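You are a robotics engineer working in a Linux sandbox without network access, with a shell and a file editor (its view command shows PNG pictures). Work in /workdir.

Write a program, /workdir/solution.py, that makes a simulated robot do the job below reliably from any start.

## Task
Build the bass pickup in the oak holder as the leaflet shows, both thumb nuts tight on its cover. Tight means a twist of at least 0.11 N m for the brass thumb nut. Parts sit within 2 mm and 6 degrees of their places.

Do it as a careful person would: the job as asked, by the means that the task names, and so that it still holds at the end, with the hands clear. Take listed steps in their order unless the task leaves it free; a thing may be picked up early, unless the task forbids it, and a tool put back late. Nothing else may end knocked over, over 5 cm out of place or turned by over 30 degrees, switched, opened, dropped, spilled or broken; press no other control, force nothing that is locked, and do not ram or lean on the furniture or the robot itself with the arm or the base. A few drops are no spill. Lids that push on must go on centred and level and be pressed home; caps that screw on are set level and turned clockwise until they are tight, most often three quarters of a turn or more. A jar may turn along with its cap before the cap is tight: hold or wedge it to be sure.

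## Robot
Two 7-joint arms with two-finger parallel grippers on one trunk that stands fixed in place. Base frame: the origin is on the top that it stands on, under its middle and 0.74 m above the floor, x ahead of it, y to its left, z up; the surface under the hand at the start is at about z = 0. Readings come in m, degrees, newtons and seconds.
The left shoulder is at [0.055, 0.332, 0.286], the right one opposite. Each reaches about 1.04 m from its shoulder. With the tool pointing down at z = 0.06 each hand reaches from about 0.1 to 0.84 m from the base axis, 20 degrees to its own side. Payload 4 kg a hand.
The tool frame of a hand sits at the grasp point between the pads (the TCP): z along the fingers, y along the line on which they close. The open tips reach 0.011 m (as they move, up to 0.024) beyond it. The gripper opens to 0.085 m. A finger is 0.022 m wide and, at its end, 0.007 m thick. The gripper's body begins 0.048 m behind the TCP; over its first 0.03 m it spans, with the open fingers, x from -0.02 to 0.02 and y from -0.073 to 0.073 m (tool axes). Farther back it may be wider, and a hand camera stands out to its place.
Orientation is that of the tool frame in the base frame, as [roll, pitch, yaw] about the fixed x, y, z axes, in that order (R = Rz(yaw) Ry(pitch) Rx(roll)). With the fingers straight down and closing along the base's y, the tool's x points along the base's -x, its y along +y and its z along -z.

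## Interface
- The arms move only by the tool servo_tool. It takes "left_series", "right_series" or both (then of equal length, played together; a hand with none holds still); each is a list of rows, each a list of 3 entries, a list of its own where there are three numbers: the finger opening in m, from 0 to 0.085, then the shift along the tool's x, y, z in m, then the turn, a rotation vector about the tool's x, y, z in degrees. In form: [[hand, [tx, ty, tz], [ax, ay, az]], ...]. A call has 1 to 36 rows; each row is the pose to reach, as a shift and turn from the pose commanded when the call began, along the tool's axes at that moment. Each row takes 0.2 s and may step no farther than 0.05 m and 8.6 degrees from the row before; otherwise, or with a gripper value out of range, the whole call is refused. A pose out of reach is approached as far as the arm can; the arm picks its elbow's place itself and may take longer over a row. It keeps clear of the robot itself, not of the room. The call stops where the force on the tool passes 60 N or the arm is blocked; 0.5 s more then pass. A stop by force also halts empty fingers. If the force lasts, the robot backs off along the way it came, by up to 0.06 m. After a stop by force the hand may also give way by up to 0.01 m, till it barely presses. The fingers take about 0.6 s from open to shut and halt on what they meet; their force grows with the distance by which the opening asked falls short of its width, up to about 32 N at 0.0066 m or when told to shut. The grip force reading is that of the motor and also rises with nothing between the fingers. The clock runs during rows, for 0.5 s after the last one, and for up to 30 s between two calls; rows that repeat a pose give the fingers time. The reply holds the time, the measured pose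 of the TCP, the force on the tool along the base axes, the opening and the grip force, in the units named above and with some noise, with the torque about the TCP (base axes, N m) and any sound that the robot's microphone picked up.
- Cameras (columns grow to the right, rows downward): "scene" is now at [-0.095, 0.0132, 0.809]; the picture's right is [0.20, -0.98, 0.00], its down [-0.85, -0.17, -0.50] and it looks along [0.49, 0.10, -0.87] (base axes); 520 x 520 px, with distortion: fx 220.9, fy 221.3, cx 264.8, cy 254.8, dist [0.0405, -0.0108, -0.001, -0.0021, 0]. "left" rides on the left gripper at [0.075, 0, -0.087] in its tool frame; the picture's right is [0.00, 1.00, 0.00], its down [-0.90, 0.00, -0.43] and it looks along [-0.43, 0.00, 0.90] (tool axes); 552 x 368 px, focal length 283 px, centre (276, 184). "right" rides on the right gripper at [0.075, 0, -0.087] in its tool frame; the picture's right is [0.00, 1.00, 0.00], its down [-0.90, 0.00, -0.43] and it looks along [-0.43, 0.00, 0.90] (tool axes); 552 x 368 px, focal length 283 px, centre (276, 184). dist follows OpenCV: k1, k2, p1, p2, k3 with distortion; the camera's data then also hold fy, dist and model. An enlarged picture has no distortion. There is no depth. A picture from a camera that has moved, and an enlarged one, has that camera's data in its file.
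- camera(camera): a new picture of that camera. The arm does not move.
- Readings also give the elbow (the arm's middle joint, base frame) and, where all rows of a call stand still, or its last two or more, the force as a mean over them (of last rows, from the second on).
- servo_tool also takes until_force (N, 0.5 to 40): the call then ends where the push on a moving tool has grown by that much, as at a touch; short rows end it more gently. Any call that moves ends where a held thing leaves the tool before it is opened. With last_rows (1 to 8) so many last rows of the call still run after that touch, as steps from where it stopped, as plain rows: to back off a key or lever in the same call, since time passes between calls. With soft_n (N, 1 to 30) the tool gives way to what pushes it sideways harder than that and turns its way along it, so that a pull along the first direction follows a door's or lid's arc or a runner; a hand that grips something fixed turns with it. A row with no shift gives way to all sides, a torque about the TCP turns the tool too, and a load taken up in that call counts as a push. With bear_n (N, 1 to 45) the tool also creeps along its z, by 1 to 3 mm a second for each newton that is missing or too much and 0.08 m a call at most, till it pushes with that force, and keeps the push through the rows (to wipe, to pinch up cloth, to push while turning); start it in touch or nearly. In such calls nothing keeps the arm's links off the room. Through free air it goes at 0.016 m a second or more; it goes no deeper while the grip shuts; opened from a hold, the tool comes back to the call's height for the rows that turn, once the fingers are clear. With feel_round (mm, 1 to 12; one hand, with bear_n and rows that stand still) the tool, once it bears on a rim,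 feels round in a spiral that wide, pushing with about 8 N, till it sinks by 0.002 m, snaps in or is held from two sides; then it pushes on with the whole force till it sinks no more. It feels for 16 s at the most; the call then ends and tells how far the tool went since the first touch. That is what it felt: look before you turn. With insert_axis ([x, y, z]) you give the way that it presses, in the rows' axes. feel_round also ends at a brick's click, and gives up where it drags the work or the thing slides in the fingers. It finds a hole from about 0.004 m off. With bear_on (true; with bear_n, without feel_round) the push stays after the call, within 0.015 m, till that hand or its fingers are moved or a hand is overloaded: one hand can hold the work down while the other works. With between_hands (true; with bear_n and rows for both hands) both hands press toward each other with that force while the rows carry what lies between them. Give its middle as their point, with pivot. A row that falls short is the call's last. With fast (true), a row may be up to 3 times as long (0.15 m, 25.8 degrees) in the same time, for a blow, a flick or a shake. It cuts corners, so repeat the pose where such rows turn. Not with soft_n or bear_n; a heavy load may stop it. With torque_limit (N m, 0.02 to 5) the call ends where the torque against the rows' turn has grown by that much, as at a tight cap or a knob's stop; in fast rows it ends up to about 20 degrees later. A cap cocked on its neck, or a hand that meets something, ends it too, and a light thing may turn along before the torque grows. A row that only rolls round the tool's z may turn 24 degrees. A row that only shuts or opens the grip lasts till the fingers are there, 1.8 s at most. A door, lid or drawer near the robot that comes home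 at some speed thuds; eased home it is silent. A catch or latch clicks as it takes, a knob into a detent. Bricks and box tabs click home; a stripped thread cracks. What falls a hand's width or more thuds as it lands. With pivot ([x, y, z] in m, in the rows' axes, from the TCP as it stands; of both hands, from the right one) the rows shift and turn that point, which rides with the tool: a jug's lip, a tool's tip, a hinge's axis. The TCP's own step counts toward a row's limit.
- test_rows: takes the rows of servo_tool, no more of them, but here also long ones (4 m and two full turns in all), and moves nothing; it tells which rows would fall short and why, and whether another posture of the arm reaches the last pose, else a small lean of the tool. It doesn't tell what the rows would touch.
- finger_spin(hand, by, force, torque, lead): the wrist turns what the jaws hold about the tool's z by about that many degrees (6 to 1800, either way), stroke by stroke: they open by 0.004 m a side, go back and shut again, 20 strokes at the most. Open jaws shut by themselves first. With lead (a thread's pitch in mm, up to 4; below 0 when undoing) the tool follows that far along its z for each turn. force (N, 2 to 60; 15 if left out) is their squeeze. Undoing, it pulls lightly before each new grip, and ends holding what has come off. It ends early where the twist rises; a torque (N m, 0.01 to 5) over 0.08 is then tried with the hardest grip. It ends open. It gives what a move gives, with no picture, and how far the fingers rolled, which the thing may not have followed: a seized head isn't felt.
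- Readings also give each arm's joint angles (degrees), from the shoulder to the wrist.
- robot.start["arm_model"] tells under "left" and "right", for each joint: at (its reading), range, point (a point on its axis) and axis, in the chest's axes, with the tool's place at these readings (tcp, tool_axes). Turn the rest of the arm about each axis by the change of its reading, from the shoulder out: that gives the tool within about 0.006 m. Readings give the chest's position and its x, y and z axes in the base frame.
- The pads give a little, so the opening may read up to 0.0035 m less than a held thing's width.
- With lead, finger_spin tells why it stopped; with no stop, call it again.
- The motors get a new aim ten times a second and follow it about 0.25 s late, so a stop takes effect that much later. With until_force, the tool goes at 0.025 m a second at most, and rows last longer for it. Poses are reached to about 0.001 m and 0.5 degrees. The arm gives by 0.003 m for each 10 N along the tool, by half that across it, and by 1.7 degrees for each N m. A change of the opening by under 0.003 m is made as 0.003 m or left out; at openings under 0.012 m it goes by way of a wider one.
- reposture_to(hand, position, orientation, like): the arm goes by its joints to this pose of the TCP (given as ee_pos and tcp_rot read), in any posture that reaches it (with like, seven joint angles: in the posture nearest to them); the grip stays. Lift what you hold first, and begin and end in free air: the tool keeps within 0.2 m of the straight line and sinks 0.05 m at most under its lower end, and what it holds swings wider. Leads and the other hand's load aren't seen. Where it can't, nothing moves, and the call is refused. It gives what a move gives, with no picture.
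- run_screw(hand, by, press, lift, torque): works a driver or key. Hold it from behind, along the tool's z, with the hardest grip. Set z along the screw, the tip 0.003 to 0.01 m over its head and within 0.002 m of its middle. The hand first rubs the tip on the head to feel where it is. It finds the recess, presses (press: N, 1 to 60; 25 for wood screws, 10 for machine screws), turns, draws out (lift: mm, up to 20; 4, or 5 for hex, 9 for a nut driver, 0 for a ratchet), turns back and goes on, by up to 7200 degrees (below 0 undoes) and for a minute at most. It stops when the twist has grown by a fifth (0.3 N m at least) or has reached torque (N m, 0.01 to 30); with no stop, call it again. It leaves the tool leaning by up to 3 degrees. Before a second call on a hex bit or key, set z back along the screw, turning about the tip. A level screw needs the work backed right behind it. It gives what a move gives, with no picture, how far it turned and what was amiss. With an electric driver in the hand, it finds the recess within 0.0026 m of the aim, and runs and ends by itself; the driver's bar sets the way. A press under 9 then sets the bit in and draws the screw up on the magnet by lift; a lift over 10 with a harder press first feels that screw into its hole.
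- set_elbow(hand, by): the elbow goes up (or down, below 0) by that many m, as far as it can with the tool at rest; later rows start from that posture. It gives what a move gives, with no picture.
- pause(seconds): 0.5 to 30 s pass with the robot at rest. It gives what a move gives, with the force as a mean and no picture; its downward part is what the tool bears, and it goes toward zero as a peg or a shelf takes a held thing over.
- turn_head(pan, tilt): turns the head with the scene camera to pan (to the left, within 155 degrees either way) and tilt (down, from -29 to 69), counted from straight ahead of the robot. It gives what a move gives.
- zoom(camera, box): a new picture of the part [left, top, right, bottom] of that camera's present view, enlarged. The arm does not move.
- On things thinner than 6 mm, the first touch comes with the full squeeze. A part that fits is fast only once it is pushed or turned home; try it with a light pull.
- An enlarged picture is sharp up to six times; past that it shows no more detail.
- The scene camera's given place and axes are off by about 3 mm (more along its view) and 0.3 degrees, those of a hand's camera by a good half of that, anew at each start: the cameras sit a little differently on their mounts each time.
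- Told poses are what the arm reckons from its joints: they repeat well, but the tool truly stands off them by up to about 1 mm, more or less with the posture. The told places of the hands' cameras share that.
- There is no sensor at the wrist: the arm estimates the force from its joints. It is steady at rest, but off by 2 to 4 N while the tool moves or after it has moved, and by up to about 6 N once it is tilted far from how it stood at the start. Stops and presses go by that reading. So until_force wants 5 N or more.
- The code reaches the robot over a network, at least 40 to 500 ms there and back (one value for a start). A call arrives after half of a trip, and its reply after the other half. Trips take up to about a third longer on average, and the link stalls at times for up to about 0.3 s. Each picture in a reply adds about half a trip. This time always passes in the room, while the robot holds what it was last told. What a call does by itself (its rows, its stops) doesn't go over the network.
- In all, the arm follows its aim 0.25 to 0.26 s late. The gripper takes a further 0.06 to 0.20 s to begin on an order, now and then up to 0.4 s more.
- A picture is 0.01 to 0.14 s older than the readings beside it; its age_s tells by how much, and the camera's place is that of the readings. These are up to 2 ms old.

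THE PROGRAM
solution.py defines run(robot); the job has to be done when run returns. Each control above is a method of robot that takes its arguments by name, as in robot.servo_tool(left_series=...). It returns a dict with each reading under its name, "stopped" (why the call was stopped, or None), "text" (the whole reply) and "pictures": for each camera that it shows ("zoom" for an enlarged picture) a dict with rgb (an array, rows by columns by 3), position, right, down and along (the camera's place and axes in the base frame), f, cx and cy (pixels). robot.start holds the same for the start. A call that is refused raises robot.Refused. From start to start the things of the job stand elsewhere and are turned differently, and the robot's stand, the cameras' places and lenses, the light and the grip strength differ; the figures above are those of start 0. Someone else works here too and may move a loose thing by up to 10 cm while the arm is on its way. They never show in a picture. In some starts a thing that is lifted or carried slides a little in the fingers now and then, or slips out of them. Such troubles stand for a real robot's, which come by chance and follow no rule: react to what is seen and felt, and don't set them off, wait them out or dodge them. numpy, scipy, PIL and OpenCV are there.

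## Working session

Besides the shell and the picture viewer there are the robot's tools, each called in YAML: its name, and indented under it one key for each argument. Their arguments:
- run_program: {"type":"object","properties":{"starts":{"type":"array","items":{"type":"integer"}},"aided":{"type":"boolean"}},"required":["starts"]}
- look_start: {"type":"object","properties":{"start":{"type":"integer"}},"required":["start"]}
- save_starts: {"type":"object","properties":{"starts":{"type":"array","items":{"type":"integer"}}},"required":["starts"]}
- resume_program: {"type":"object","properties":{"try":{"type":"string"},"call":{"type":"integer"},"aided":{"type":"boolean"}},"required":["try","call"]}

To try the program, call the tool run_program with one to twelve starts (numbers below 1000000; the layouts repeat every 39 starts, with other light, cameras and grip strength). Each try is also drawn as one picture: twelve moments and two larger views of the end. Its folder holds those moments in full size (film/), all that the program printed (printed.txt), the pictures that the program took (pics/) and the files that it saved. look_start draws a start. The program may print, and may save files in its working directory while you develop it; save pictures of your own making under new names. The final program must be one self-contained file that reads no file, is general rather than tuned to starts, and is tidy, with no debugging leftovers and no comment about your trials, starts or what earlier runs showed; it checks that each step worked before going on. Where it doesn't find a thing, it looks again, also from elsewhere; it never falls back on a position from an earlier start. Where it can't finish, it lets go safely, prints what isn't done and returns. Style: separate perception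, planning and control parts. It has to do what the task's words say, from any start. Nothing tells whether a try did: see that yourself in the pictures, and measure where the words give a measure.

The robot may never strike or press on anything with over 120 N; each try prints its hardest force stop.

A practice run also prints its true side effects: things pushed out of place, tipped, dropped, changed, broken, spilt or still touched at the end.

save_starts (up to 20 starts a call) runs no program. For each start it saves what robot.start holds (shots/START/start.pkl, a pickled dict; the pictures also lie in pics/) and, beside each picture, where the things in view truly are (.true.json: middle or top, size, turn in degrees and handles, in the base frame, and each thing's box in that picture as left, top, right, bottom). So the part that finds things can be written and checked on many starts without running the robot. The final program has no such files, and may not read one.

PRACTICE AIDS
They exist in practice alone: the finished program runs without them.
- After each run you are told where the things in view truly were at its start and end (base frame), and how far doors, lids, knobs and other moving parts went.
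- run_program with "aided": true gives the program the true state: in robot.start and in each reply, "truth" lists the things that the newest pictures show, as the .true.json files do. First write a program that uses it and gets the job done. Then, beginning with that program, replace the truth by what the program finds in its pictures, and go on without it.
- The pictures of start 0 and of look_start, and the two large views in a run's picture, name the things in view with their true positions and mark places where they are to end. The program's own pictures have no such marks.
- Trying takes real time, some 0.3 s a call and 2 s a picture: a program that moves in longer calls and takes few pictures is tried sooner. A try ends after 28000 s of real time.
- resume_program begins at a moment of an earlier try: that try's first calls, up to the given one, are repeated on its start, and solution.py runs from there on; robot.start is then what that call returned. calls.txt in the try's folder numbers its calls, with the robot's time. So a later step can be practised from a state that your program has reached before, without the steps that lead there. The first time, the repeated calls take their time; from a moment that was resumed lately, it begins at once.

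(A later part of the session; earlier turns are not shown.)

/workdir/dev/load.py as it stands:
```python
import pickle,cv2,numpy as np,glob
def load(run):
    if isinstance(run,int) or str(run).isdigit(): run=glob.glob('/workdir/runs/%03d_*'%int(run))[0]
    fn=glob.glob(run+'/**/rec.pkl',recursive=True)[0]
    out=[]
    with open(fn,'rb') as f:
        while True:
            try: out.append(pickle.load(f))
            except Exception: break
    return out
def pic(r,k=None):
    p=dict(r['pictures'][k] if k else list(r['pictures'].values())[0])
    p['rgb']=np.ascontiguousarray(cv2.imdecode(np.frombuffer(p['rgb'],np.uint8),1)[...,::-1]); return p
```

```bash
cd /workdir; cat src/41_planner.py
```

```text
# ======================================================================================
# Planning: grasps, places and viewpoints
# ======================================================================================

CLUTTER_TOP = 60.0  # nothing in the work area is taller than this
HOVER = 72.0  # the height of the lowest point of the hand and its load between moves
GRIP_HEIGHT = {PLATE: 0.8, MAGNET: 3.0, COIL: 7.5, POLE: 9.0, COVER: 9.0, NUT: 4.0}  # fingertips over the underside
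CARRY_WEIGHTS = np.array([1, 1, 1, 1, 0.7, 0.7, 0.3])  # how much each joint counts in the length of a carry
NUT_GRIP = Thing(NUT, shift(z=finger_reach(NUT.width) + GRIP_HEIGHT[NUT]) @ DOWN)
RELEASE = 4.0  # how much wider than a part the fingers open to let it go


@dataclass
class Move:
    """A tool pose to which an arm comes straight down, from the posture q, with its fingers so far apart."""
    tool: np.ndarray
    gap: float
    cost: float
    held: Thing = None  # the part in the tool frame, when the fingers are shut
    laden: bool = False  # whether the hand comes with the part or for it
    hover: float = HOVER
    stroke: np.ndarray = None  # the shift by which the shut fingers then draw a part over the bench
    arm: Arm = None
    q: np.ndarray = None


def wrapped(gap, held=None):
    """The balls round the hand and what it holds."""
    if held is None:
        return hand_balls(gap)
    corners = held.corners()
    return np.vstack([hand_balls(gap), np.c_[np.vstack([corners, (corners[:4] + corners[4:]) / 2]), np.zeros(12)]])


def lowest(tool, balls):
    return (apply(tool, balls[:, :3])[:, 2] - balls[:, 3]).min()


def hand_room(tools, gaps, solids, heights=(0, 6, 14, 26, 44)):
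    """The least distance between the hand and the solids on the way down to each of the tool poses."""
    tools, gaps = np.array(tools), np.broadcast_to(gaps, len(tools))
    near = [solids[i] for i in np.flatnonzero(distances(tools[:, :3, 3], solids).min(0) < 230)]
    room = np.full(len(tools), 99.0)
    for gap in np.unique(gaps) if near else ():
        balls, chosen = hand_balls(gap), tools[gaps == gap]
        centres = balls[:, :3] @ chosen[:, :3, :3].swapaxes(1, 2) + chosen[:, None, :3, 3]
        room[gaps == gap] = np.min([(distances(centres + [0, 0, height], near).min(2) - 1.1 * balls[:, 3]).min(1)
                                    for height in heights], 0)
    return room


def grasp_pose(thing, frame, tip, tilt, skew=0.0):
    """The tool pose that has the fingertips at a point, and the thing as it is held once the pads have squared it up.
    The frame is a pose of the thing whose y axis runs from pad to pad."""
    shape = thing.shape
    square = shift(*tip) @ turn(z=heading(frame @ turn(z=90)) - 90) @ DOWN
    to_tool = turn(y=tilt) @ shift(z=-finger_reach(shape.width))
    held = inverse(square @ to_tool) @ frame
    if held[2, 2] > 0:
        held = held @ shift(z=shape.height) @ turn(y=180)
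    return square @ turn(z=skew) @ to_tool, Thing(shape, held)


def lying_grasps(thing, awkward):
    """Grasps of a round thing on its side. A corner of the pad goes to the end that will be its top;
    with the steep tilts, the hand can then stand the thing up without its camera touching the bench.
    The awkward ones only get it out of a tight place: the fingertips stay just under its middle."""
    shape = thing.shape
    level_spin = np.degrees(np.arctan2(thing.pose[2, 1], thing.pose[2, 0]))
    ways = [(0, offset, 0) for offset in about(8, 4)] if awkward else [(52, -2.7, 0), (-38, 0.8, 1), (25, 0, 12), (-25, 0, 12), (0, 0, 10)]
    for spin, (tilt, offset, cost) in itertools.product((0, 180), ways):
        frame = thing.pose @ turn(z=level_spin + spin)
        height = -1.5 if awkward else 0.7 + 11 * np.sin(np.radians(abs(tilt))) - shape.width / 2
        tip = thing.middle + offset * np.cross(frame[:3, 1], (0, 0, 1)) + [0, 0, height]
        yield cost + abs(offset) / 4, shape.width, *grasp_pose(thing, frame, tip, tilt)


def standing_grasps(thing, awkward):
    """Grasps of a thing on its underside. The awkward ones take a round thing with the edges of the pads,
    and a long one with the pads at an angle to its sides."""
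    shape = thing.shape
    if shape.round:
        ways = itertools.product(range(0, 360, 15), (-6, 6) if awkward else [0], [0])
    else:
        ways = itertools.product((0, 180), about(0.38 * min(shape.length, 104), 13 if awkward else 8),
                                 (-40, -20, 20, 40) if awkward else [0])
    for (spin, offset, skew), tilt in itertools.product(ways, (0, -10, 10, -20, 20, -30, 30, -42, 42)):
        frame = thing.pose @ turn(z=spin)
        height = max(GRIP_HEIGHT[shape], 0.6 + 11 * np.sin(np.radians(abs(tilt)))) - shape.height / 2
        tip = thing.middle + offset * frame[:3, 0] + [0, 0, height]
        span = shape.width / np.cos(np.radians(skew)) + 22 * np.tan(np.radians(abs(skew)))
        yield abs(tilt) / 5 + abs(offset) / 8 + abs(skew) / 5, span, *grasp_pose(thing, frame, tip, tilt, skew)


class Planner:
    def __init__(self, arms):
        self.arms = arms
        self.bench = None

    def other(self, arm):
        return self.arms[1 - self.arms.index(arm)]

    def fixtures(self, arm):
        if self.bench:
            return self.bench.fixtures
        centres, radii = arm.balls(arm.q, hand_balls(arm.gap))  # the bench has not been seen yet
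        left = max(440, (centres[:, 1] + radii).max() + 10)
        return HEAD_POST + ROOM + [layer(100), block((-FAR, FAR), (left, FAR), (-FAR, FAR))] + [
            block((x, FAR), (-FAR, FAR), (-FAR, top)) for x, top in ((130, 210), (470, 290), (640, FAR))]

    def route(self, arm, q, held):
        """Postures that take an arm to q with what it holds, or None. At work, the other arm is always at rest."""
        other = self.other(arm)
        balls = wrapped(held.shape.width, held) if held else wrapped(WIDE_OPEN)
        solids = self.fixtures(arm) + [layer(CLUTTER_TOP)]
        return Space(arm, balls, solids, other, REST if self.bench else other.q, bool(held)).route(arm.q, q)

    def low_space(self, arm, gap):
        """The space of an arm whose fingers are down among the parts."""
        balls = hand_balls(gap)
        return Space(arm, balls[balls[:, 3] > 12], self.bench.fixtures + [layer(0)], self.other(arm), REST)

    def postures(self, arm, move):
        """The postures from which an arm can make a move, and their costs. The other arm is taken to be at rest."""
        above = raised(move.tool, max(0, move.hover - lowest(move.tool, wrapped(min(move.gap, 30), move.held))))
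        present, reached = arm.kinematics.converge(arm.q[None], above)
        q = np.vstack([arm.kinematics.postures(above), present[reached & (abs(present - arm.q).max() < 20)]])
        if len(q):
            balls = wrapped(move.held.shape.width, move.held) if move.laden else wrapped(WIDE_OPEN)
            q = q[Space(arm, balls, self.bench.fixtures + [layer(CLUTTER_TOP - 8)], self.other(arm), REST).clearance(q) > 0]
        if not len(q):
            return q, np.zeros(0)
        _, room, slack = self.low_space(arm, move.gap).descents(q, above, move.tool)
        costs = (move.cost + np.maximum(0, 25 - room) / 5 + np.maximum(0, 20 - slack) / 5
                 + np.maximum(0, 10 - abs(q[:, [1, 5]])).sum(1) / 8)
        able = (room > 0) & (slack > JOINT_SLACK)
        return q[able], costs[able]

    def options(self, arm, moves, onward=None):
        """The moves that the arm can make, each in its best posture, the more promising ones first.
        With onward, a function that gives the postures and costs of the move to follow, these count too."""
        for move in sorted(moves, key=lambda move: move.cost + angle_between(arm.tool, move.tool) / 90):
            later, later_costs = onward(move) if onward else (arm.q[None], np.zeros(1))
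            q, costs = self.postures(arm, move) if len(later) else ([], None)
            if len(q):
                carry = norm((q[:, None] - later) * CARRY_WEIGHTS)
                if onward or move.laden:
                    costs = costs + np.where(carry < 150, carry / 45 + later_costs, np.inf).min(1)
                costs = costs + norm(q - arm.q) / 90
                if costs.min() < np.inf:
                    yield replace(move, cost=costs.min(), arm=arm, q=q[costs.argmin()])

    def best(self, arm, moves, onward=None):
        """The cheapest of the first few moves that the arm can make."""
        options = sorted(itertools.islice(self.options(arm, moves, onward), 4), key=lambda move: move.cost)
        return next((move for move in options if self.route(arm, move.q, move.held if move.laden else None)), None)

    def grasps(self, thing, awkward=False):
        """The grasps of a loose thing that leave room for the hand."""
        lying = thing.shape.round and thing.lean > 37
        costs, spans, tools, helds = zip(*(lying_grasps if lying else standing_grasps)(thing, awkward))
        others = solids_of(other for other in self.bench.things if other is not thing) + self.bench.fixtures
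        shut = hand_room(tools, thing.shape.width, others, [0])
        gaps = np.minimum(np.add.outer([16, 9, 5], spans), WIDE_OPEN)
        rooms = np.array([np.minimum(shut, hand_room(tools, gap, others + thing.solids)) for gap in gaps])
        penalties = np.where(rooms > 0.3, np.maximum(0, 4 - rooms) * 1.5 + [[0], [1], [3]], np.inf)
        troubles = self.bench.troubles(thing)  # after a grasp has failed, others get their chance
        penalties += 3 * min(troubles, 3) * np.random.default_rng(troubles).random(len(tools))
        return [Move(tools[i], gaps[k, i], costs[i] + penalties[k, i], helds[i])
                for i, k in enumerate(penalties.argmin(0)) if penalties[k, i] < np.inf]

    def release_height(self, tool, seat):
        """How far above this tool pose the fingers have to stay to be clear of the pickup."""
        heights = np.arange(0, 16, 0.5)
        solids = solids_of(self.bench.built)
        room = hand_room([raised(tool, height) for height in heights], seat.shape.width + 1, solids, [0])
        return heights[room < -0.5].max(initial=-0.5) + 0.5

    def placings(self, held, seat, spare=0.0):
        """The moves that bring a part, as it is held, to its seat. With spare, they allow for its sliding a little."""
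        lean = np.degrees(np.arccos(np.clip(-held.pose[2, 2], -1, 1)))
        if held.shape is not seat.shape or lean > 24 or seat.shape is NUT and (lean > 5 or abs(held.middle[0]) > 2.5):
            return []
        tools = [self.bench.target(seat) @ turn(z=spin) @ inverse(held.pose) for spin in (0, 180)]
        others = solids_of(self.bench.loose + [self.bench.pole_block])
        return [Move(tool, seat.shape.width + RELEASE, lean / 4, held, True) for tool in tools
                if self.release_height(tool, seat) <= seat.drop * (1 - spare)
                and hand_room([tool], seat.shape.width + RELEASE, others)[0] > 0]

    def seating(self, held, seat, tool):
        """Of the two tool poses that bring a held part to its seat, the one nearer to that given."""
        tools = [self.bench.target(seat) @ turn(z=spin) @ inverse(held.pose) for spin in (0, 180)]
        return min(tools, key=lambda other: angle_between(tool, other))

    def revisiting(self, seat, arms):
        """A move that brings open fingers round the nut at a seat."""
        moves = [replace(move, gap=NUT.width + 12, held=None, laden=False) for move in self.placings(NUT_GRIP, seat)]
        return next(filter(None, (self.best(arm, moves) for arm in arms)), None)

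    def onward(self, arm, seat):
        """A function that gives, for a grasp, the postures in which the arm easily seats the part, and their costs."""
        known = {}

        def postures(grasp):
            key = (grasp.held.pose.round() + 0.0).tobytes()
            if key not in known:
                found = [self.postures(arm, move) for move in self.placings(grasp.held, seat, spare=0.15)]
                q, costs = (np.concatenate(part) for part in zip((np.zeros((0, 7)), []), *found))
                known[key] = q[costs < 7.5], costs[costs < 7.5]
            return known[key]
        return postures

    def choose(self, things, arms, seat=None, awkward=False):
        """The best grasp of any of the things, and that thing; with a seat, one that takes it straight there."""
        grasps = [(thing, self.grasps(thing, awkward)) for thing in things if arms and not self.burden(thing)
                  and (not seat or thing.shape is seat.shape and not thing.askew)]
        grasps.sort(key=lambda pair: (min((move.cost for move in pair[1]), default=0) // 2, apart(pair[0].pose, self.bench.frame)))
        choices = []
        for change, arm in enumerate(arms):
            onward = seat and self.onward(arm, seat)
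            for thing, moves in grasps:
                move = self.best(arm, moves, onward)
                if move and move.cost < 6:
                    return thing, move
                choices += [(move.cost + 3 * change, thing, move)] if move else []
        return min(choices, key=lambda choice: choice[0])[1:] if choices else None

    def builders(self, arms):
        """The arms that reach the holder with ease."""
        return [arm for arm in arms if 265 < norm(self.bench.frame[:2, 3] - arm.kinematics.shoulder[:2]) < 650]

    def fetching(self, things, seat, arms):
        """The thing to go for next and the move: a grasp that takes it straight to its seat if there is one,
        else any grasp, else a stroke that draws it into the open."""
        builders = self.builders(arms)
        return (self.choose(things, arms, seat) or self.choose(things, builders)
                or self.choose(things, [arm for arm in arms if arm not in builders])
                or self.choose(things, arms, awkward=True) or self.dragging(things, arms) or (None, None))

    def strokes(self, thing):
        """Shifts that bring a thing into more open ground without running it into anything fixed, the best first."""
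        bench = self.bench
        fixed = solids_of(bench.built + [bench.pole_block]) + bench.fixtures + ARM_FEET
        loose = solids_of(other for other in bench.loose if other is not thing) + [layer(-FAR / 2)]
        outline = thing.outline()

        def ease(stroke):
            path = outline + np.linspace(0, stroke, 7)[:, None]
            room = distances(path, fixed).min((1, 2))
            if room[1:].min() < min(room[0] - 1, 2) or not bench.within(thing.middle + stroke[None])[0]:
                return -np.inf
            middle = thing.middle + stroke + [0, 0, 50]
            return (min(distances(middle, bench.fixtures).min(), 120) + min(distances(middle, ARM_FEET).min(), 220)
                    + 2 * min(room[-1], 25) + 3 * min(distances(path[1:], loose).min(), 5)
                    - max(norm(middle - bench.frame[:3, 3]), 200) / 2)

        strokes = [turn(z=angle)[:3, 0] * length for angle in range(0, 360, 20) for length in (35, 70)]
        eases = np.array([ease(stroke) for stroke in strokes])
        return [strokes[k] for k in np.argsort(-eases) if eases[k] > ease(np.zeros(3))]

    def presses(self, thing, others):
        """Moves that set the lowest edge of the shut fingertips on the top of a thing."""
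        top = max(solid.corners()[:, 2].max() for solid in thing.solids if min(solid.half[:2]) > 3)
        tips = grid((-11, 11), (-7, 7), [finger_reach(0)])
        leans = [(0, 0), *itertools.product((20, 35, 48), (0, 90, 180, 270))]
        moves = []
        for offset, azimuth, (tilt, spin) in itertools.product(about(0.42 * thing.shape.length, 18), range(0, 360, 15), leans):
            tool = shift(*(thing.middle + offset * thing.pose[:3, 0])[:2], top) @ turn(z=azimuth) @ DOWN @ turn(y=tilt) @ turn(z=spin)
            heights = apply(tool, tips)[:, 2]
            edge = tips[heights < heights.min() + 0.1].mean(0)
            moves.append(Move(tool @ shift(*-edge), 0, (abs(offset) + tilt + spin % 180 / 3) / 10))
        tools = [move.tool for move in moves]
        return list(itertools.compress(moves, (hand_room(tools, 0, others) > 0) & (hand_room(tools, 0, thing.solids, [2]) > 0)))

    def dragging(self, things, arms):
        """A thing, and a move that presses on its top and draws it into the open."""
        for thing in itertools.filterfalse(self.burden, things):
            others = solids_of(other for other in self.bench.things if other is not thing) + self.bench.fixtures
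            presses = self.presses(thing, others)
            moves = sorted((move for arm in arms for move in itertools.islice(self.options(arm, presses), 20)), key=lambda move: move.cost)
            for stroke, move in itertools.product(self.strokes(thing), moves):
                end = shift(*stroke) @ move.tool
                q = move.arm.kinematics.converge(move.q[None], move.tool, 5)[0]
                _, room, slack = self.low_space(move.arm, 0).descents(q, move.tool, end)
                if room > 0 and slack > JOINT_SLACK and hand_room([end], 0, others) > 0:
                    return thing, replace(move, stroke=stroke)
        return None

    def burden(self, thing):
        """The loose things that rest on this one."""
        return [other for other in self.bench.loose if other is not thing and other.corners()[:, 2].min() > thing.pose[2, 3] + 2.5
                and distances(other.middle * [1, 1, 0] + [0, 0, thing.pose[2, 3] + 2], thing.solids).min() < 1]

    def neighbours(self, thing):
        """The loose things that may be in the way of taking this one, nearest first."""
        gaps = {other: distances(other.corners(), thing.solids).min() for other in self.bench.loose if other is not thing}
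        return self.burden(thing) or sorted((other for other in gaps if gaps[other] < 35), key=gaps.get)

    def free_spots(self, arm):
        """Spots on the bench that have room for the held part, well apart, the handiest first."""
        bench, reach = self.bench, arm.held.shape.length / 2
        spots = bench.cells[bench.doubt < 0.3] * [1, 1, 0]
        room = distances(spots + [0, 0, 2], solids_of(bench.things)).min(1) - reach
        open_air = distances(spots + [0, 0, 50], bench.fixtures).min(1)
        spans = np.array([norm(spots[:, :2] - a.kinematics.shoulder[:2]) for a in self.arms])
        builders = [[a in self.builders(self.arms)] for a in self.arms]
        handy = (builders & (spans > 280) & (spans < 660)).any(0) & (spans > 200).all(0)
        costs = (norm(spots - arm.tool[:3, 3]) / 150 + np.maximum(0, 40 - room) / 5 + np.maximum(0, 130 - open_air) / 12
                 + 20 * ~handy + np.maximum(0, abs(spans[self.arms.index(arm)] - 480) - 170) / 25)
        costs += 10 * (norm(spots[:, None] - np.reshape(bench.failures, (-1, 3))) < 60).sum(1)
        costs[(room < 4) | (open_air < reach + 15)] = np.inf
        while np.isfinite(costs).any():
            spot = spots[costs.argmin()]
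            yield spot
            costs[norm(spots - spot) < 45] = np.inf

    def leaving(self, arm, spot, attitude):
        """A move that leaves the held part on a spot and in an attitude, turned about the vertical in any way."""
        held, gap = arm.held, arm.held.shape.width + 12
        tools = [shift(*spot) @ turn(z=spin) @ attitude @ inverse(held.pose) for spin in range(0, 360, 30)]
        tools = [raised(tool, max(0, 0.3 - lowest(tool, hand_balls(held.shape.width)))) for tool in tools if tool[2, 2] < -0.5]
        rooms = hand_room(tools, gap, solids_of(self.bench.things)) if tools else []
        return self.best(arm, [Move(tool, gap, 0, held, True) for tool, room in zip(tools, rooms) if room > 3])

    def setting_down(self, arm):
        """A move that leaves the held part, upright if it can be, where it is easily taken to its seat."""
        held, spare = arm.held, None
        seat = next((seat for seat in self.bench.seats if seat.pose is None), None)
        seat = seat if seat and seat.shape is held.shape else None
        rests = attitudes(held.shape)
        for attitude in rests + [rest @ turn(z=180) for rest in rests[1:]]:
            for spot in itertools.islice(self.free_spots(arm), 14):
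                move = self.leaving(arm, spot, attitude)
                left = move and held.moved(move.tool)
                if move and self.choose([left], self.arms, None if left.lean > 37 else seat):
                    return move
                spare = spare or move
            if spare:
                self.bench.failures.append(held.moved(spare.tool).middle)
                return spare
        return None

    def viewpoint(self, point, distance, arms, azimuths=range(0, 360, 30), slants=(-15, 10, -38, 35)):
        """A move that puts a hand's camera at a distance from a point on the bench, with a clear line of sight."""
        for arm in arms:
            cameras = [(shift(*point) @ turn(z=azimuth) @ DOWN @ turn(y=slant) @ turn(z=90) @ shift(z=-distance), abs(slant + 15) / 12)
                       for azimuth in azimuths for slant in slants]
            moves = [Move(camera @ turn(x=-8) @ inverse(CAMERA_MOUNT), WIDE_OPEN, cost, hover=0) for camera, cost in cameras
                     if distances(np.linspace(camera[:3, 3], point, 12)[:-1], self.bench.fixtures).min() > 5]
            chosen = self.best(arm, moves)
            if chosen:
                return chosen
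        return None
```

```bash
cd /workdir; cat src/50_control.py
```

```text
# ======================================================================================
# Control: the calls to the robot
# ======================================================================================

TOUCH = 7.0  # newtons at which a guarded move ends


class Setback(Exception):
    """A step did not work out; the message tells which."""


class Failure(Exception):
    """The job cannot be finished; the message tells why."""


class Rig:
    def __init__(self, robot):
        self.robot, start = robot, robot.start
        chest = shift(*np.multiply(start['chest position'], 1000))
        chest[:3, :3] = np.transpose(start['chest axes'])
        self.arms = [Arm(name, start['arm_model'][name], chest) for name in ('right', 'left')]
        self.lenses = start['pictures']
        self.read(start)
        for arm in self.arms:
            arm.aim = arm.tool

    def read(self, reply):
        for arm in self.arms:
            arm.q = np.array(reply[f'{arm.name}_joint angles'], float)
            arm.gap = 1000 * reply[f'{arm.name}_finger_gap']
            arm.tool = shift(*np.multiply(reply[f'{arm.name}_ee_pos'], 1000))
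            arm.tool[:3, :3] = Rotation.from_euler('xyz', reply[f'{arm.name}_tcp_rot'], degrees=True).as_matrix()

    def call(self, control, **arguments):
        try:
            return getattr(self.robot, control)(**arguments)
        except self.robot.Refused as refusal:
            raise Setback(f'{control} was refused: {refusal}') from None

    def act(self, arm, goal, control, **arguments):
        """Makes a call that moves an arm toward a goal, and keeps track of the pose that it is told to hold."""
        reply = self.call(control, **arguments)
        self.read(reply)
        arrived = goal is not None and not reply['stopped'] and norm(arm.tool[:3, 3] - goal[:3, 3]) < 4
        arm.aim = goal if arrived else arm.tool
        return reply

    def hop(self, arm, q):
        """Goes to a posture by the joints; if that is refused, the servo takes the tool along the same path."""
        goal = arm.kinematics.forward(q)
        angles = Rotation.from_matrix(goal[:3, :3]).as_euler('xyz', degrees=True)
        try:
            stopped = self.act(arm, goal, 'reposture_to', hand=arm.name, position=(goal[:3, 3] / 1000).tolist(),
                               orientation=angles.tolist(), like=q.tolist())['stopped']
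        except Setback:
            path = np.linspace(arm.q, q, int(abs(q - arm.q).max() / 15) + 2)[1:]
            stopped = any(self.move(arm, pose) for pose in arm.kinematics.forward(path))
        if stopped:
            raise Setback(f'the {arm.name} arm was stopped on its way')

    def move(self, arm, goal, stride=15.0, wait=0, **options):
        """Moves the tool along a straight line; tells whether it was stopped on the way."""
        way = inverse(arm.aim) @ goal
        offset, twist = way[:3, 3], rotation_vector(way)
        count = int(min(36 - wait, max(norm(offset) / stride, norm(twist) / 6) + 1))
        rows = [[arm.asked_gap / 1000, (share * offset / 1000).tolist(), (share * twist).tolist()]
                for share in np.arange(1, count + 1) / count]
        options[f'{arm.name}_series'] = rows + rows[-1:] * wait
        return bool(self.act(arm, goal, 'servo_tool', **options)['stopped'])

    def lower(self, arm, goal, force=TOUCH, stride=4.0):
        """Moves until the goal or a touch; gives the height above the goal at which the tool ends."""
        self.move(arm, goal, stride, until_force=force)
        return arm.tool[2, 3] - goal[2, 3]

    @staticmethod
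    def trimmed(arm, goal):
        """The goal, offset by the level distance by which the tool now lags behind its aim."""
        return shift(*(arm.aim - arm.tool)[:2, 3].clip(-1.5, 1.5)) @ goal

    def set_fingers(self, arm, gap):
        arm.asked_gap = float(min(gap, WIDE_OPEN))
        self.move(arm, arm.aim, wait=1)

    def spin(self, arm, angle, torque, lead):
        """Screws in what the fingers hold; tells whether the twist reached the torque."""
        reply = self.act(arm, None, 'finger_spin', hand=arm.name, by=angle, force=15, torque=torque, lead=lead)
        arm.asked_gap = min(arm.gap, WIDE_OPEN)
        return 'torque asked' in reply['text']

    def zoom(self, camera, pose, points):
        """An enlarged picture that takes in the points."""
        lens = self.lenses[camera]
        size = np.array(lens['rgb'].shape[1::-1], float)
        local = apply(inverse(pose), points)
        uv = ([lens['cx'], lens['cy']] + lens['f'] * local[:, :2] / np.maximum(local[:, 2:], 1)).clip(0, size)
        half = size / 2 * np.clip((np.ptp(uv, axis=0) / size).max() + 0.02, 1 / 6, 1)
        centre = ((uv.min(0) + uv.max(0)) / 2).clip(half, size - half)
        return self.call('zoom', camera=camera, box=np.r_[centre - half, centre + half].tolist())['pictures']['zoom']

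    def overlook(self, points):
        """A view of the points from the head."""
        picture = self.zoom('scene', camera_pose(self.lenses['scene']), points)
        return self.masked(View(picture, camera_pose(picture)))

    def look(self, arm, points):
        """A view of the points from a hand; the place of its camera also gives that of the tool."""
        picture = self.zoom(arm.name, arm.tool @ arm.camera, points)
        arm.tool = camera_pose(picture) @ inverse(CAMERA_MOUNT)
        return self.masked(View(picture, arm.tool @ arm.camera))

    def finger_view(self, arm):
        """A view of the hand's own fingers, in the tool frame."""
        points = np.vstack([pad.corners() for pad in finger_pads(arm.gap + 16)])
        return View(self.zoom(arm.name, CAMERA_MOUNT, points), CAMERA_MOUNT)

    def masked(self, view):
        for arm in self.arms:
            hand = hand_balls(arm.gap)
            centres, radii = arm.balls(arm.q, hand)
            centres[-len(hand):] = apply(arm.tool, hand[:, :3])
            view.mask_balls(centres, np.where(radii > 35, 1.2 * radii, radii))
            if norm(arm.tool[:3, 3] - view.eye) < 150:
                view.usable &= view.beside([pad.moved(arm.tool) for pad in finger_pads(arm.gap)])
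        return view
```

```bash
cd /workdir; cat src/60_job.py
```

```text
# ======================================================================================
# The job
# ======================================================================================

TIGHT = 0.22  # newton metres to which the nuts are turned; the task asks for 0.11 at least
PITCH = 0.7  # of the studs' thread
ATTEMPTS = 40  # steps for each part


class Job:
    def __init__(self, robot):
        self.rig = Rig(robot)
        self.planner = Planner(self.rig.arms)
        self.arm = self.rig.arms[0]  # the one at work; the other waits at rest
        self.bench = None
        self.tight = set()  # the seats of the nuts that were felt to be tight
        self.unseen = None  # where a part has left the hand and has not been looked at since

    @property
    def arms(self):
        return [self.arm, self.planner.other(self.arm)]

    # Getting about

    def check_grip(self):
        arm = self.arm
        if arm.held and not arm.grips(arm.held.shape):
            lost, arm.held = arm.held.moved(arm.tool), None
            self.unseen = lost.middle * [1, 1, 0] + [0, 0, 20]
            raise Setback(f'the {lost.shape.name} has slipped out of the fingers')

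    def rise(self):
        """Takes the hand straight up out of the clutter; an empty one then opens wide, to clear its view."""
        arm = self.arm
        missing = HOVER - lowest(arm.aim, wrapped(min(arm.gap, 30), arm.held))
        if missing > 5:
            self.rig.move(arm, raised(arm.aim, missing), stride=10)
        self.check_grip()
        if not arm.held and arm.asked_gap < WIDE_OPEN:
            self.rig.set_fingers(arm, WIDE_OPEN)

    def travel(self, arm, q):
        if arm is not self.arm:
            self.travel(self.arm, REST)
            self.arm = arm
        for _ in range(4):
            if abs(arm.q - q).max() < 1:
                return
            for posture in self.planner.route(arm, q, arm.held) or ():
                self.rig.hop(arm, posture)
                self.check_grip()
                if abs(arm.q - posture).max() > 12:
                    break
            else:
                if norm(arm.tool[:3, 3] - arm.kinematics.forward(q)[:3, 3]) < 5:
                    return
        raise Setback(f'the {arm.name} arm has no way to its next place')

    def over(self, move):
        """Whether the arm is near enough to the top of a move to go on without changing its posture."""
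        return move.arm is self.arm and abs(move.q - self.arm.q).max() < 25 and apart(
            self.arm.tool, move.tool) < 15 and angle_between(self.arm.tool, move.tool) < 8

    def line_up(self, move):
        self.rig.move(self.arm, raised(move.tool, self.arm.aim[2, 3] - move.tool[2, 3]), stride=8)

    # Looking

    def get_ready(self):
        """Takes both arms out of the way and finds how their cameras sit."""
        for arm in self.rig.arms[::-1]:
            self.arm = arm
            self.travel(arm, REST)
            self.rig.set_fingers(arm, WIDE_OPEN)
            for _ in range(3):
                camera, support = locate_camera(self.rig.finger_view(arm), arm.gap)
                if support > SURE:
                    arm.camera = camera
                    break
            else:
                raise Setback(f'the {arm.name} camera does not show the fingers')

    def find_holder(self):
        for ys in ((-100, 750), (-100, 350), (100, 550), (300, 750), (-500, 0), (-750, -300)):
            seen = find(self.rig.overlook(grid((150, 470), ys)), HOLDER, lambda points: abs(points[:, 0] - 330) < 220)
            for holder in sorted(seen, key=lambda thing: -thing.support):
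                holder = settle(self.rig.overlook(holder.corners(30)), holder, 6, 3)
                if holder.support > SURE:
                    return holder
        raise Setback('the holder is not to be seen')

    def survey(self):
        """Maps the work place from the head, then puts the map right by a close look at the holder."""
        bench = self.bench = self.planner.bench = Bench(self.find_holder())
        bench.leaflet = settle(self.rig.overlook(bench.leaflet.corners(60)), bench.leaflet, 72, 6)
        bench.pole_block = settle(self.rig.overlook(bench.pole_block.corners(40)), bench.pole_block, 30, 8)
        for x, y, _ in grid((-200, 0, 200), (-240, 0, 240)):
            bench.observe(self.rig.overlook(apply(bench.axes, grid((x - 135, x + 135), (y - 150, y + 150), (0, 20)))))
        for distance in (250, 210, 300):
            before = bench.frame
            if bench.register(self.look_at(bench.frame[:3, 3], distance), reach=16):
                return bench.follow(before)
        raise Setback('the holder cannot be measured')

    def look_from(self, point, distance, points, **directions):
        move = self.planner.viewpoint(point, distance, self.arms, **directions)
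        if not move:
            raise Setback('a place is out of sight of the hands')
        self.travel(move.arm, move.q)
        return self.rig.look(self.arm, points)

    def look_at(self, point, distance=250):
        return self.look_from(point, distance, point + grid((-110, 110), (-110, 110)))

    def search(self, shape):
        """The loose parts of a shape that have given the least trouble. If none is known, or only such as
        have given much, the hand looks for others, in the likeliest places first."""
        bench = self.bench
        for looks in range(40):
            things = [thing for thing in bench.loose if thing.shape is shape]
            least = min(map(bench.troubles, things), default=None)
            if things and (least < 3 or looks > 1):
                return [thing for thing in things if bench.troubles(thing) == least]
            with contextlib.suppress(Setback):
                bench.observe(self.look_at(bench.likeliest()))
        raise Failure(f'no {shape.name} is to be found')

    # Handling

    def approach(self, things, seat):
        """Goes to a part, and gives it with its grasp once a close look has borne them out."""
        bench, planner = self.bench, self.planner
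        thing, move = planner.fetching(things, seat, self.arms)
        if not move:
            thing, move = planner.fetching([other for thing in things for other in planner.neighbours(thing)], None, self.arms)
        if not move:
            thing = random.choice(things)
            bench.observe(self.look_at(thing.middle))
        for _ in range(3 if move else 0):
            self.travel(move.arm, move.q)
            bench.observe(self.rig.look(self.arm, thing.corners(35)))
            move = thing in bench.loose and planner.fetching([thing], seat, self.arms)[1]
            if not move:
                break
            if self.over(move):
                return thing, move
        bench.failures.append(thing.middle)
        raise Setback(f'the {thing.shape.name} ' + ('cannot be got at' if thing in bench.loose else 'has gone from its place'))

    def pick(self, thing, move):
        arm, rig = self.arm, self.rig
        arm.asked_gap = move.gap
        self.line_up(move)
        if rig.lower(arm, move.tool) < 2:
            rig.set_fingers(arm, 0)
            if arm.grips(thing.shape):
                self.bench.loose.remove(thing)
                arm.held = move.held
                return self.rise()
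            rig.set_fingers(arm, max(move.gap, arm.gap + RELEASE))
        self.bench.failures.append(thing.middle)
        raise Setback(f'the fingers did not get hold of the {thing.shape.name}')

    def drag(self, thing, move):
        """Draws a part over the bench with the shut fingertips on its top."""
        arm, rig = self.arm, self.rig
        self.bench.failures.append(thing.middle)
        arm.asked_gap = 0.0
        self.line_up(move)
        self.unseen = thing.middle + move.stroke / 2
        if rig.lower(arm, raised(move.tool, -4), force=8, stride=3) < 7:
            rig.move(arm, shift(*move.stroke) @ arm.aim, stride=4, until_force=30)
            thing.pose = shift(*(arm.tool - move.tool)[:2, 3]) @ thing.pose

    def let_go(self, gap):
        self.rig.set_fingers(self.arm, gap)
        thing, self.arm.held = self.arm.held.moved(self.arm.tool), None
        self.rise()
        return thing

    def set_down(self):
        """Leaves the held part on a free spot, to be taken afresh."""
        arm, bench = self.arm, self.bench
        move = self.planner.setting_down(arm)
        if not move:
            raise Setback(f'there is no room to set the {arm.held.shape.name} down')
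        self.travel(arm, move.q)
        height = self.rig.lower(arm, raised(move.tool, -2))
        self.check_grip()
        if height > 7:
            bench.doubt[norm(bench.cells - arm.held.moved(move.tool).middle) < 50] = 1
            raise Setback(f'the spot for the {arm.held.shape.name} is taken')
        thing = self.let_go(move.gap)
        bench.loose.append(thing.moved(shift(z=-thing.bottom)))

    def aim(self, seat):
        """Measures the held part and the pickup in one picture; tells whether the part showed as it should."""
        arm, bench = self.arm, self.bench
        view = self.rig.look(arm, np.vstack([Thing(seat.shape, bench.target(seat)).corners(25), arm.held.moved(arm.tool).corners(5)]))
        arm.held = measure_held(view, arm.tool, arm.held)
        view.usable &= view.beside(arm.held.moved(arm.tool).solids)
        if bench.register(view) and seat.host.host:
            bench.remeasure(view, seat.host)
        return arm.held.support > 0.25

    def bring(self, seat):
        """Takes the held part to above its seat; gives the move into it, or None if this grip has none."""
        arm = self.arm
        for visit in range(4):
            move = self.planner.best(arm, self.planner.placings(arm.held, seat))
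            if not move or visit and self.over(move):
                return move
            self.travel(arm, move.q)
            if not self.aim(seat):
                break
        return None

    def insert(self, seat, move):
        """Lowers the held part into its seat, gently; tells whether it went all the way."""
        arm, rig, planner = self.arm, self.rig, self.planner
        self.line_up(move)
        for nudge in ((0, 0), (0, 0), (1, 0), (-1, 0), (0, 0.7), (0, -0.7), (2, 0), (-2, 0)):
            rig.lower(arm, raised(planner.seating(arm.held, seat, arm.tool), seat.entry + 4), stride=8)
            self.check_grip()
            if not self.aim(seat) or not planner.placings(arm.held, seat):
                break
            goal = planner.seating(arm.held, seat, arm.tool) @ shift(*nudge)
            rig.move(arm, rig.trimmed(arm, raised(goal, seat.entry + 3)))
            stop = planner.release_height(goal, seat)
            for _ in range(2):
                height = stop - 1 + rig.lower(arm, rig.trimmed(arm, raised(goal, stop - 1)), force=6, stride=1)
                self.check_grip()
                if height < stop + seat.slack:
                    return True
                if height > seat.entry - 2:
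                    break
            rig.move(arm, raised(arm.aim, max(3, seat.entry + 4 - height)), stride=3)
        return False

    def tighten(self, seat):
        """Screws down the nut between the fingers, until the twist has reached the torque twice running."""
        arm, rig = self.arm, self.rig
        grip = self.planner.seating(NUT_GRIP, seat, arm.tool)
        arm.held, stops = None, 0
        for _ in range(8):
            stops = stops + 1 if rig.spin(arm, 1800, TIGHT, PITCH) else 0
            if stops == 2:
                return self.tight.add(seat)
            rig.lower(arm, grip)

    def retighten(self, seat):
        """Goes back to a nut that is on its stud but not tight on the cover, and starts it afresh."""
        move = self.planner.revisiting(seat, self.arms)
        if not move:
            raise Setback(f'the {seat.name} cannot be got at')
        self.travel(move.arm, move.q)
        self.bench.register(self.rig.look(self.arm, Thing(NUT, self.bench.target(seat)).corners(25)))
        self.arm.asked_gap = move.gap
        self.line_up(move)
        self.rig.lower(self.arm, self.planner.seating(NUT_GRIP, seat, self.arm.tool))
        self.unseen = self.bench.target(seat)[:3, 3]
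        self.rig.spin(self.arm, -360, TIGHT, -PITCH)
        self.tighten(seat)

    def place(self, seat):
        """Puts a part into its seat, or sets it down where it is easier to take or out of the way."""
        if not self.arm.held:
            thing, move = self.approach(self.bench.strays or self.search(seat.shape), seat)
            if move.stroke is not None:
                return self.drag(thing, move)
            self.pick(thing, move)
        move = self.bring(seat)
        if not move:
            return self.set_down()
        self.unseen = self.bench.target(seat)[:3, 3]
        if not self.insert(seat, move):
            self.rise()
            self.set_down()
        elif seat.shape is NUT:
            self.tighten(seat)
        else:
            self.let_go(move.gap)

    def confirm(self, seat):
        """A part counts as seated only once it is seen to be. A long one needs a view from the side for that."""
        bench = self.bench
        part = Thing(seat.shape, bench.target(seat))
        for swerve in (None, 20) if seat.shape.round else (0, 25):
            if swerve is None:
                view = self.rig.look(self.arm, part.corners(25))
            else:
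                azimuths = heading(bench.frame) + swerve + np.array([90, -90])
                view = self.look_from(part.middle, 190, part.corners(15), azimuths=azimuths, slants=(-38, 35, -28))
            bench.register(view)
            seen, seated = bench.inspect(view, seat)
            if seated:
                return bench.accept(view, seat)
        seat.pose = None
        if seat.shape is NUT and seen.support > SURE:
            self.tight.discard(seat)
            seat.pose = inverse(bench.frame) @ seen.pose
        elif seat in self.tight:
            bench.accept(view, seat)
        elif seen.support > SURE and not seat.shape.round:
            bench.loose.append(seen)

    def review(self, seat):
        """Looks where a part has left the hand: it may be in its seat, on the pickup or on the bench."""
        bench, point = self.bench, self.unseen
        if norm(point - bench.target(seat)[:3, 3]) < 70:
            self.confirm(seat)
        self.unseen = None
        if seat.pose is None:
            bench.suspect(point)
            bench.observe(self.look_at(point, 210))

    def attempt(self, seat):
        self.rise()
        if self.unseen is not None and not self.arm.held:
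            self.review(seat)
        elif seat.pose is None:
            self.place(seat)
        else:
            self.retighten(seat)

    def done(self, seat):
        return self.unseen is None and seat.pose is not None and (seat.shape is not NUT or seat in self.tight)

    def build(self):
        for seat in self.bench.seats[1:]:
            trouble = 'it does not sit right'
            for _ in range(ATTEMPTS):
                try:
                    self.attempt(seat)
                except Setback as setback:
                    trouble = setback
                if self.done(seat):
                    break
            else:
                raise Failure(f'the {seat.name} could not be put in: {trouble}')

    def finish(self):
        """Lets go safely and takes the hand away."""
        with contextlib.suppress(Setback):
            if self.bench:
                self.rise()
            if self.arm.held:
                self.set_down()
            self.travel(self.arm, REST)

    def undone(self):
        seats = self.bench.seats if self.bench else leaflet_steps()
        return [seat.name for seat in seats if seat.pose is None or seat.shape is NUT and seat not in self.tight]


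def run(robot):
    job = Job(robot)
    try:
        job.get_ready()
        job.survey()
        job.build()
    except (Setback, Failure) as reason:
        print(f'Giving up: {reason}.')
    job.finish()
    undone = job.undone()
    print(f'Not done: {", ".join(undone)}.' if undone else 'The pickup is built and both thumb nuts are tight.')
```

```bash
cd /workdir; sed -n 280,322p src/31_finding.py; cat dev/lg.sh dev/build.sh dev/ed.py; cat dev/lib.py
```

```text
                    seen = rival
            if seen and seen is not rival:
                view.mask_edges(seen if seen.support > 0.15 else thing)
            if seen and seen.support > (0.8 * SURE if thing in expected else thing.support):
                thing.pose, thing.support = seen.pose, seen.support
            elif thing in expected:
                self.loose.remove(thing)
                self.suspect(thing.middle)
        self.loose += fresh
        return [thing for thing in self.loose if thing.shape is shape]

    @staticmethod
    def counterpart(thing, others):
        near = [other for other in others if other.shape is thing.shape
                and norm(other.middle - thing.middle) < max(9, 0.6 * thing.shape.width)]
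        return min(near, key=lambda other: norm(other.middle - thing.middle), default=None)

    def register(self, view, reach=3.0):
        """Measures the pickup from where the hand is now, which takes up the arm's own error there."""
        pickup = joined(self.built, self.frame)
        rough = settle(view, Thing(pickup.shape, shift(*self.frame[:2, 3]) @ turn(z=heading(self.frame))), reach, reach / 4)
        seen = fit(view, pickup.shape, rough.pose, [2, 2, 1, 0.05, 0.05, 0.5], 1.0, least=0.15)
        if seen.support > 0.3:
            self.frame = seen.pose
        return seen.support > 0.3

    def remeasure(self, view, seat):
        """Measures where a seated part lies within its play."""
        others = solids_of(Thing(other.shape, self.frame @ other.pose)
                           for other in self.seats if other.pose is not None and other is not seat)
        seen = fit(view, seat.shape, self.target(seat), [0.3, 0.3, 0, 0, 0, 0.2], 1.0, others, least=0.3)
        if seen.support > 0.25:
            seat.pose = inverse(self.frame) @ seen.pose

    def inspect(self, view, seat):
        """The part at a seat, measured with freedom to sit high or askew, and whether it shows where it should."""
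        shape, expected, blockers = seat.shape, Thing(seat.shape, self.target(seat)), solids_of(self.built)
        for thing in self.built if shape.round else ():
            view.mask_edges(thing, expected.solids)
        pose = scan(view, shape, [expected.pose], grid(zs=np.arange(-4, seat.entry + 2, 0.5)), 1.0, blockers)
        if shape.round:
            seen = fit(view, shape, pose, [0.3, 0.3, 3, 0.5, 0.5, 0], 1.0, blockers, least=0.4)
            top = apply(seen.pose, 0.22 * shape.width * grid(SIDES, SIDES) + [0, 0, shape.height])
#!/bin/bash
# lg.sh run from to
awk -v a=$2 -v b=$3 '$1>=a && $1<=b' /workdir/runs/${1/_/_start}/log.txt | sed 's/\([0-9]\) *[0-9]*\.[0-9] /\1 /; s/, /,/g' | grep -v "gone \[\] new \[\]" | cut -c1-${4:-170}
#!/bin/bash
# build.sh [final | dev | exp]
cd /workdir
case "$1" in
 final) cat src/*.py > solution.py;;
 exp) cat src/[1-5]*.py dev/exp.py dev/rec.py > solution.py;;
 *) cat src/*.py dev/trace.py dev/rec.py > solution.py;;
esac
python3 -m py_compile solution.py && wc -l solution.py
def sub(fn,*pairs):
    import glob;fn=glob.glob('/workdir/src/%s*'%fn)[0] if '/' not in fn else fn
    s=open(fn).read()
    for a,b in zip(pairs[::2],pairs[1::2]):
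        assert a in s,(fn,a)
        s=s.replace(a,b)
    open(fn,'w').write(s)
def between(fn,a,b,new):
    import glob;fn=glob.glob('/workdir/src/%s*'%fn)[0] if '/' not in fn else fn
    s=open(fn).read();i=s.index(a);j=s.index(b,i) if b else len(s)
    open(fn,'w').write(s[:i]+new+s[j:])
import glob as _g,sys,pickle,time
sys.path.insert(0,'/workdir/dev')
from load import *
for _f in sorted(_g.glob('/workdir/src/*.py')): exec(compile(open(_f).read(),_f,'exec'))
np.set_printoptions(precision=1,suppress=True,linewidth=170)
def arms(st):
    chest=shift(*np.multiply(st['chest position'],1000)); chest[:3,:3]=np.array(st['chest axes']).T
    return {h:Arm(h,st['arm_model'][h],chest) for h in('left','right')}
def tp(r,h):
    T=shift(*np.multiply(r[h+'_ee_pos'],1000));T[:3,:3]=Rotation.from_euler('xyz',r[h+'_tcp_rot'],degrees=True).as_matrix();return T
def draw(view,things,blockers=(),gain=.75,k=1,mask=True):
    im=np.clip((view.rgb/255.)**gain*255,0,255).astype('u1').copy()
    if mask: im[view.usable==0]=(im[view.usable==0]*[.75,.75,1]).astype('u1')
    im=cv2.resize(im,None,fx=k,fy=k,interpolation=cv2.INTER_CUBIC)
    for t in things:
        e=view.edges(t.shape,t.pose,blockers)
        for u in view.project(apply(t.pose,e[:,0]))*k:
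            if abs(u).max()<5000: cv2.circle(im,tuple(((u-.5)*16).astype(int).tolist()),12,(0,255,0),-1,cv2.LINE_AA,4)
        u=view.project(t.middle)*k
        if abs(u).max()<5000: cv2.putText(im,'%s %.2f'%(t.shape.name[-5:],t.support),(int(u[0])+8,int(u[1])-8),0,.4,(255,255,0),1)
    return im
def sheet(fn,ims,cols):
    ims=list(ims);h=max(i.shape[0] for i in ims);w=max(i.shape[1] for i in ims)
    ims=[np.pad(i,((0,h-i.shape[0]),(0,w-i.shape[1]),(0,0))) for i in ims]
    while len(ims)%cols: ims.append(ims[0]*0)
    cv2.imwrite(fn,np.vstack([np.hstack(ims[i:i+cols]) for i in range(0,len(ims),cols)])[...,::-1])
def tw(P): return np.r_[P[:3,3],rotation_vector(P)]
SH={s.name:s for s in list(KIT)+[HOLDER,POLE_BLOCK]}
class Run:
    def __init__(s,name):
        s.L=load(name if '/' in name else 'runs/'+name.replace('_','_start'));s.calls={n:(name,kw,r) for n,name,kw,r,t in s.L if not name.startswith('note')}
        s.states=[(n,kw) for n,name,kw,r,t in s.L if name=='note:state'];s.fits=[(n,kw) for n,name,kw,r,t in s.L if name=='note:fit']
        s.cam={h:a[0] for h,a in s.states[0][1]['blob']['arms'].items()} if s.states else {'left':CAMERA_MOUNT,'right':CAMERA_MOUNT}
    def reading(s,n):
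        while 'left_ee_pos' not in s.calls[n][2]: n-=1
        return s.calls[n][2]
    def view(s,n,mask=True):
        name,kw,r=s.calls[n];p=pic(r);h=kw['camera'];A=arms(s.calls[0][2]);rd=s.reading(n)
        for k,a in A.items(): a.q=np.array(rd[k+'_joint angles']);a.gap=1000*rd[k+'_finger_gap'];a.tool=tp(rd,k)
        if h=='scene': v=View(p,camera_pose(p))
        else: A[h].tool=camera_pose(p)@inverse(CAMERA_MOUNT);v=View(p,A[h].tool@s.cam[h]);v.tool=A[h].tool;v.gap=A[h].gap
        class R: arms=list(A.values())
        return Rig.masked(R,v) if mask else v
    def bench(s,n):
        b=[kw for m,kw in s.states if m<n][-1]['blob'];B=Bench(Thing(HOLDER,b['frame']));B.frame=b['frame']
        for seat,p in zip(B.seats,b['seats']): seat.pose=p
        B.pole_block.pose=b['block'];B.leaflet.pose=b['leaflet'];B.cells=b['cells'];B.doubt=b['doubt'].copy();B.loose=[Thing(SH[a],p,su) for a,p,su in b['loose']];return B
    def truth(s,n,name=''):
        return [(t['name'],np.round(np.array(t['centre'])*1000,1).tolist(),t.get('turn'),t.get('tilt')) for t in s.calls[n][2].get('truth',[]) if name in t['name']]
def crop(im,uv,k=2,w=276,h=184):
    x,y=int(np.clip(uv[0]-w/2,0,im.shape[1]-w)),int(np.clip(uv[1]-h/2,0,im.shape[0]-h));return im[y:y+h,x:x+w]
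```

```bash
cd /workdir; cat dev/trace.py dev/t1.py; ls runs/018* | head -20; ls runs/018/ | head -30
```

```text
# ---- development trace (not part of the final program) ----
_LOG = open('log.txt', 'w')
_T0 = [0]
def _log(*a):
    import time
    print('%4d %5.1f' % (REC.n, time.process_time()), *a, file=_LOG, flush=True)
def _tw(P): return np.r_[P[:3, 3], rotation_vector(P)].round(1).tolist()
def _d(x):
    if isinstance(x, Thing): return '%s@%s h%.0f up%.2f s%.2f' % (x.shape.name, x.middle.round(1).tolist(), heading(x.pose), x.pose[2, 2], x.support)
    if isinstance(x, Move): return 'Move(%s %s tilt%.0f yaw%.0f gap%.0f c%.1f%s)' % (x.arm and x.arm.name, x.tool[:3, 3].round(1).tolist(), np.degrees(np.arcsin(x.tool[2, 0])), heading(x.tool), x.gap, x.cost, '' if x.stroke is None else ' stroke %s' % x.stroke[:2].round())
    if isinstance(x, (Seat, Shape, Arm)): return x.name
    if isinstance(x, (list, tuple)): return '[' + ', '.join(_d(y) for y in x[:3]) + ']'
    if isinstance(x, np.ndarray): return str(_tw(x) if x.shape == (4, 4) else x.round(1).tolist()) if x.size <= 16 else ''
    if isinstance(x, View): return 'view'
    return '%.2f' % x if isinstance(x, float) else str(x)
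def _wrap(cls, name, after=None, before=None):
    fn = getattr(cls, name)
    def w(self, *a, **k):
        state = before(self, *a) if before else None
        try: r = fn(self, *a, **k)
        except Setback as e:
            if name == 'attempt': _log('!! SETBACK', a[0].name, e); _SB.append('%d %s' % (REC.n, e))
            raise
        _log(name, after(self, r, state, *a) if after else _d(a) + ' -> ' + _d(r))
        return r
    setattr(cls, name, w)
_SB = []
def _snap(self, *a):
    b = self.bench
    REC.note('state', seat=a[0].name, blob=_dump(self))
def _dump(job):
    b = job.bench
    return dict(frame=b.frame, seats=[s.pose for s in b.seats], block=b.pole_block.pose, leaflet=b.leaflet.pose, cells=b.cells, doubt=b.doubt,
                loose=[(t.shape.name, t.pose, t.support) for t in b.loose], arm=job.arm.name, tight=[s.name for s in job.tight],
                arms={a.name: (a.camera, a.asked_gap, a.aim, a.held and (a.held.shape.name, a.held.pose)) for a in job.rig.arms})
_wrap(Job, 'attempt', lambda s, r, st, seat: '== ' + seat.name + (' done' if seat.pose is not None else ' open'), _snap)
_wrap(Job, 'survey', lambda s, r, st: str(_tw(s.bench.frame)) + ' leaflet %.2f block %.2f ' % (s.bench.leaflet.support, s.bench.pole_block.support) + str({k.name: sum(t.shape is k for t in s.bench.loose) for k in KIT}))
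_wrap(Planner, 'fetching', lambda s, r, st, *a: _d(r))
_wrap(Planner, 'setting_down', lambda s, r, st, *a: _d(r))
_wrap(Job, 'drag'); _wrap(Job, 'look_at'); _wrap(Job, 'bring')
_wrap(Rig, 'lower', lambda s, r, st, arm, goal: '%.1f err %s z %.1f' % (r, (arm.tool - goal)[:2, 3].round(1), arm.tool[2, 3]))
_wrap(Job, 'insert', lambda s, r, st, seat, m: '%s %s' % (seat.name, r))
_wrap(Rig, 'spin', lambda s, r, st, arm, *a: '%s %s' % (r, arm.tool[:3, 3].round(1)))
_wrap(Bench, 'register', lambda s, r, st, *a: 's%.2f d=%s' % (_LAST[0], _tw(inverse(st) @ s.frame)), lambda s, *a: s.frame)
_wrap(Bench, 'remeasure', lambda s, r, st, v, seat: '%s off=%s' % (seat.name, _tw(inverse(seat.host.pose @ seat.place) @ seat.pose) if seat.host else ''))
_wrap(Bench, 'observe', lambda s, r, st, v: 'gone %s new %s' % ([_d(t) for t in st if t not in s.loose], [_d(t) for t in s.loose if t not in st]), lambda s, v: list(s.loose))
_wrap(Bench, 'inspect', lambda s, r, st, v, seat: '%s %s s%.2f' % (r[1], _tw(inverse(s.target(seat)) @ r[0].pose), r[0].support))
_LAST = [None, None]
_fit = fit
def fit(view, shape, *a, **k):
    r = _fit(view, shape, *a, **k)
    import sys
    f = sys._getframe(1)
    if f.f_code.co_name == 'inspect': _LAST[1] = '%s s%.2f' % (_tw(inverse(f.f_locals['expected'].pose) @ r.pose), r.support)
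    if f.f_code.co_name == 'register': _LAST[0] = r.support
    if f.f_code.co_name in ('inspect', 'register', 'measure_held'): REC.note('fit', by=f.f_code.co_name, camera=view.pose, shape=shape.name, pose=r.pose, support=r.support)
    return r
_mh = measure_held
def measure_held(view, tool, held):
    r = _mh(view, tool, held)
    _log('held', _tw(inverse(held.pose) @ r.pose), 's%.2f' % r.support)
    return r
_run0 = run
def run(robot):
    _run0(robot)
    print('setbacks:', '; '.join(_SB[:3]).replace('the ', ''), '(%d)' % len(_SB))
src=open('/workdir/dev/kin.py').read().split("if __name__")[0];exec(src)
def setup(k):
    global Rig
    h,P=LAY[k];Rig0=Rig;Rig=lambda r:FakeRig();J=FakeJob(None);Rig=Rig0;J.downs=[];J.sb=[]
    B=J.bench=J.planner.bench=Bench(Thing(HOLDER,shift(*h)@turn(z=90)));B.doubt*=0;B.inside=None
    B.loose=[Thing(SH[n],lying(c,y) if t>45 else shift(c[0],c[1],max(0,round(c[2]-SH[n].height/2-.5)))@turn(z=y)) for n,c,y,t in P];return J,B,J.planner
if __name__=='__main__':
  for k,at in((32,(356,510)),(20,(47,442))):
    J,B,P=setup(k);thing=min(B.loose,key=lambda t:norm(t.middle[:2]-at));shape=thing.shape
    print(k,thing.middle,P.strokes(thing))
    top = max(solid.corners()[:, 2].max() for solid in thing.solids if min(solid.half[:2]) > 3)
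    others = solids_of(other for other in B.things if other is not thing) + B.fixtures
    ways = list(itertools.product(about(0.3 * shape.length, 27), range(0, 360, 20), (0, 20, -20, 35, -35, 45)))
    tools = [shift(*(thing.middle + offset * thing.pose[:3, 0])[:2], top) @ turn(z=spin) @ DOWN @ turn(y=tilt) @ shift(-11 * np.sign(tilt), 0, -finger_reach(0)) for offset, spin, tilt in ways]
    a=hand_room(tools, 0, others) > 0;b=hand_room(tools, 0, thing.solids, [2]) > 0;print(a.sum(),b.sum(),(a&b).sum(),set(w[2] for w,x in zip(ways,b) if x))
    for arm in J.arms:
        print(arm.name,[w for t,w,x in zip(tools,ways,a) if x and len(P.postures(arm,Move(t,0,0))[0])][:30])
runs/018_start0:
calls.txt
film
film.png
log.txt
pics
printed.txt
rec.pkl
solution.py

runs/018_start10:
calls.txt
film
film.png
log.txt
pics
printed.txt
rec.pkl
solution.py
ls: cannot access 'runs/018/': No such file or directory
```

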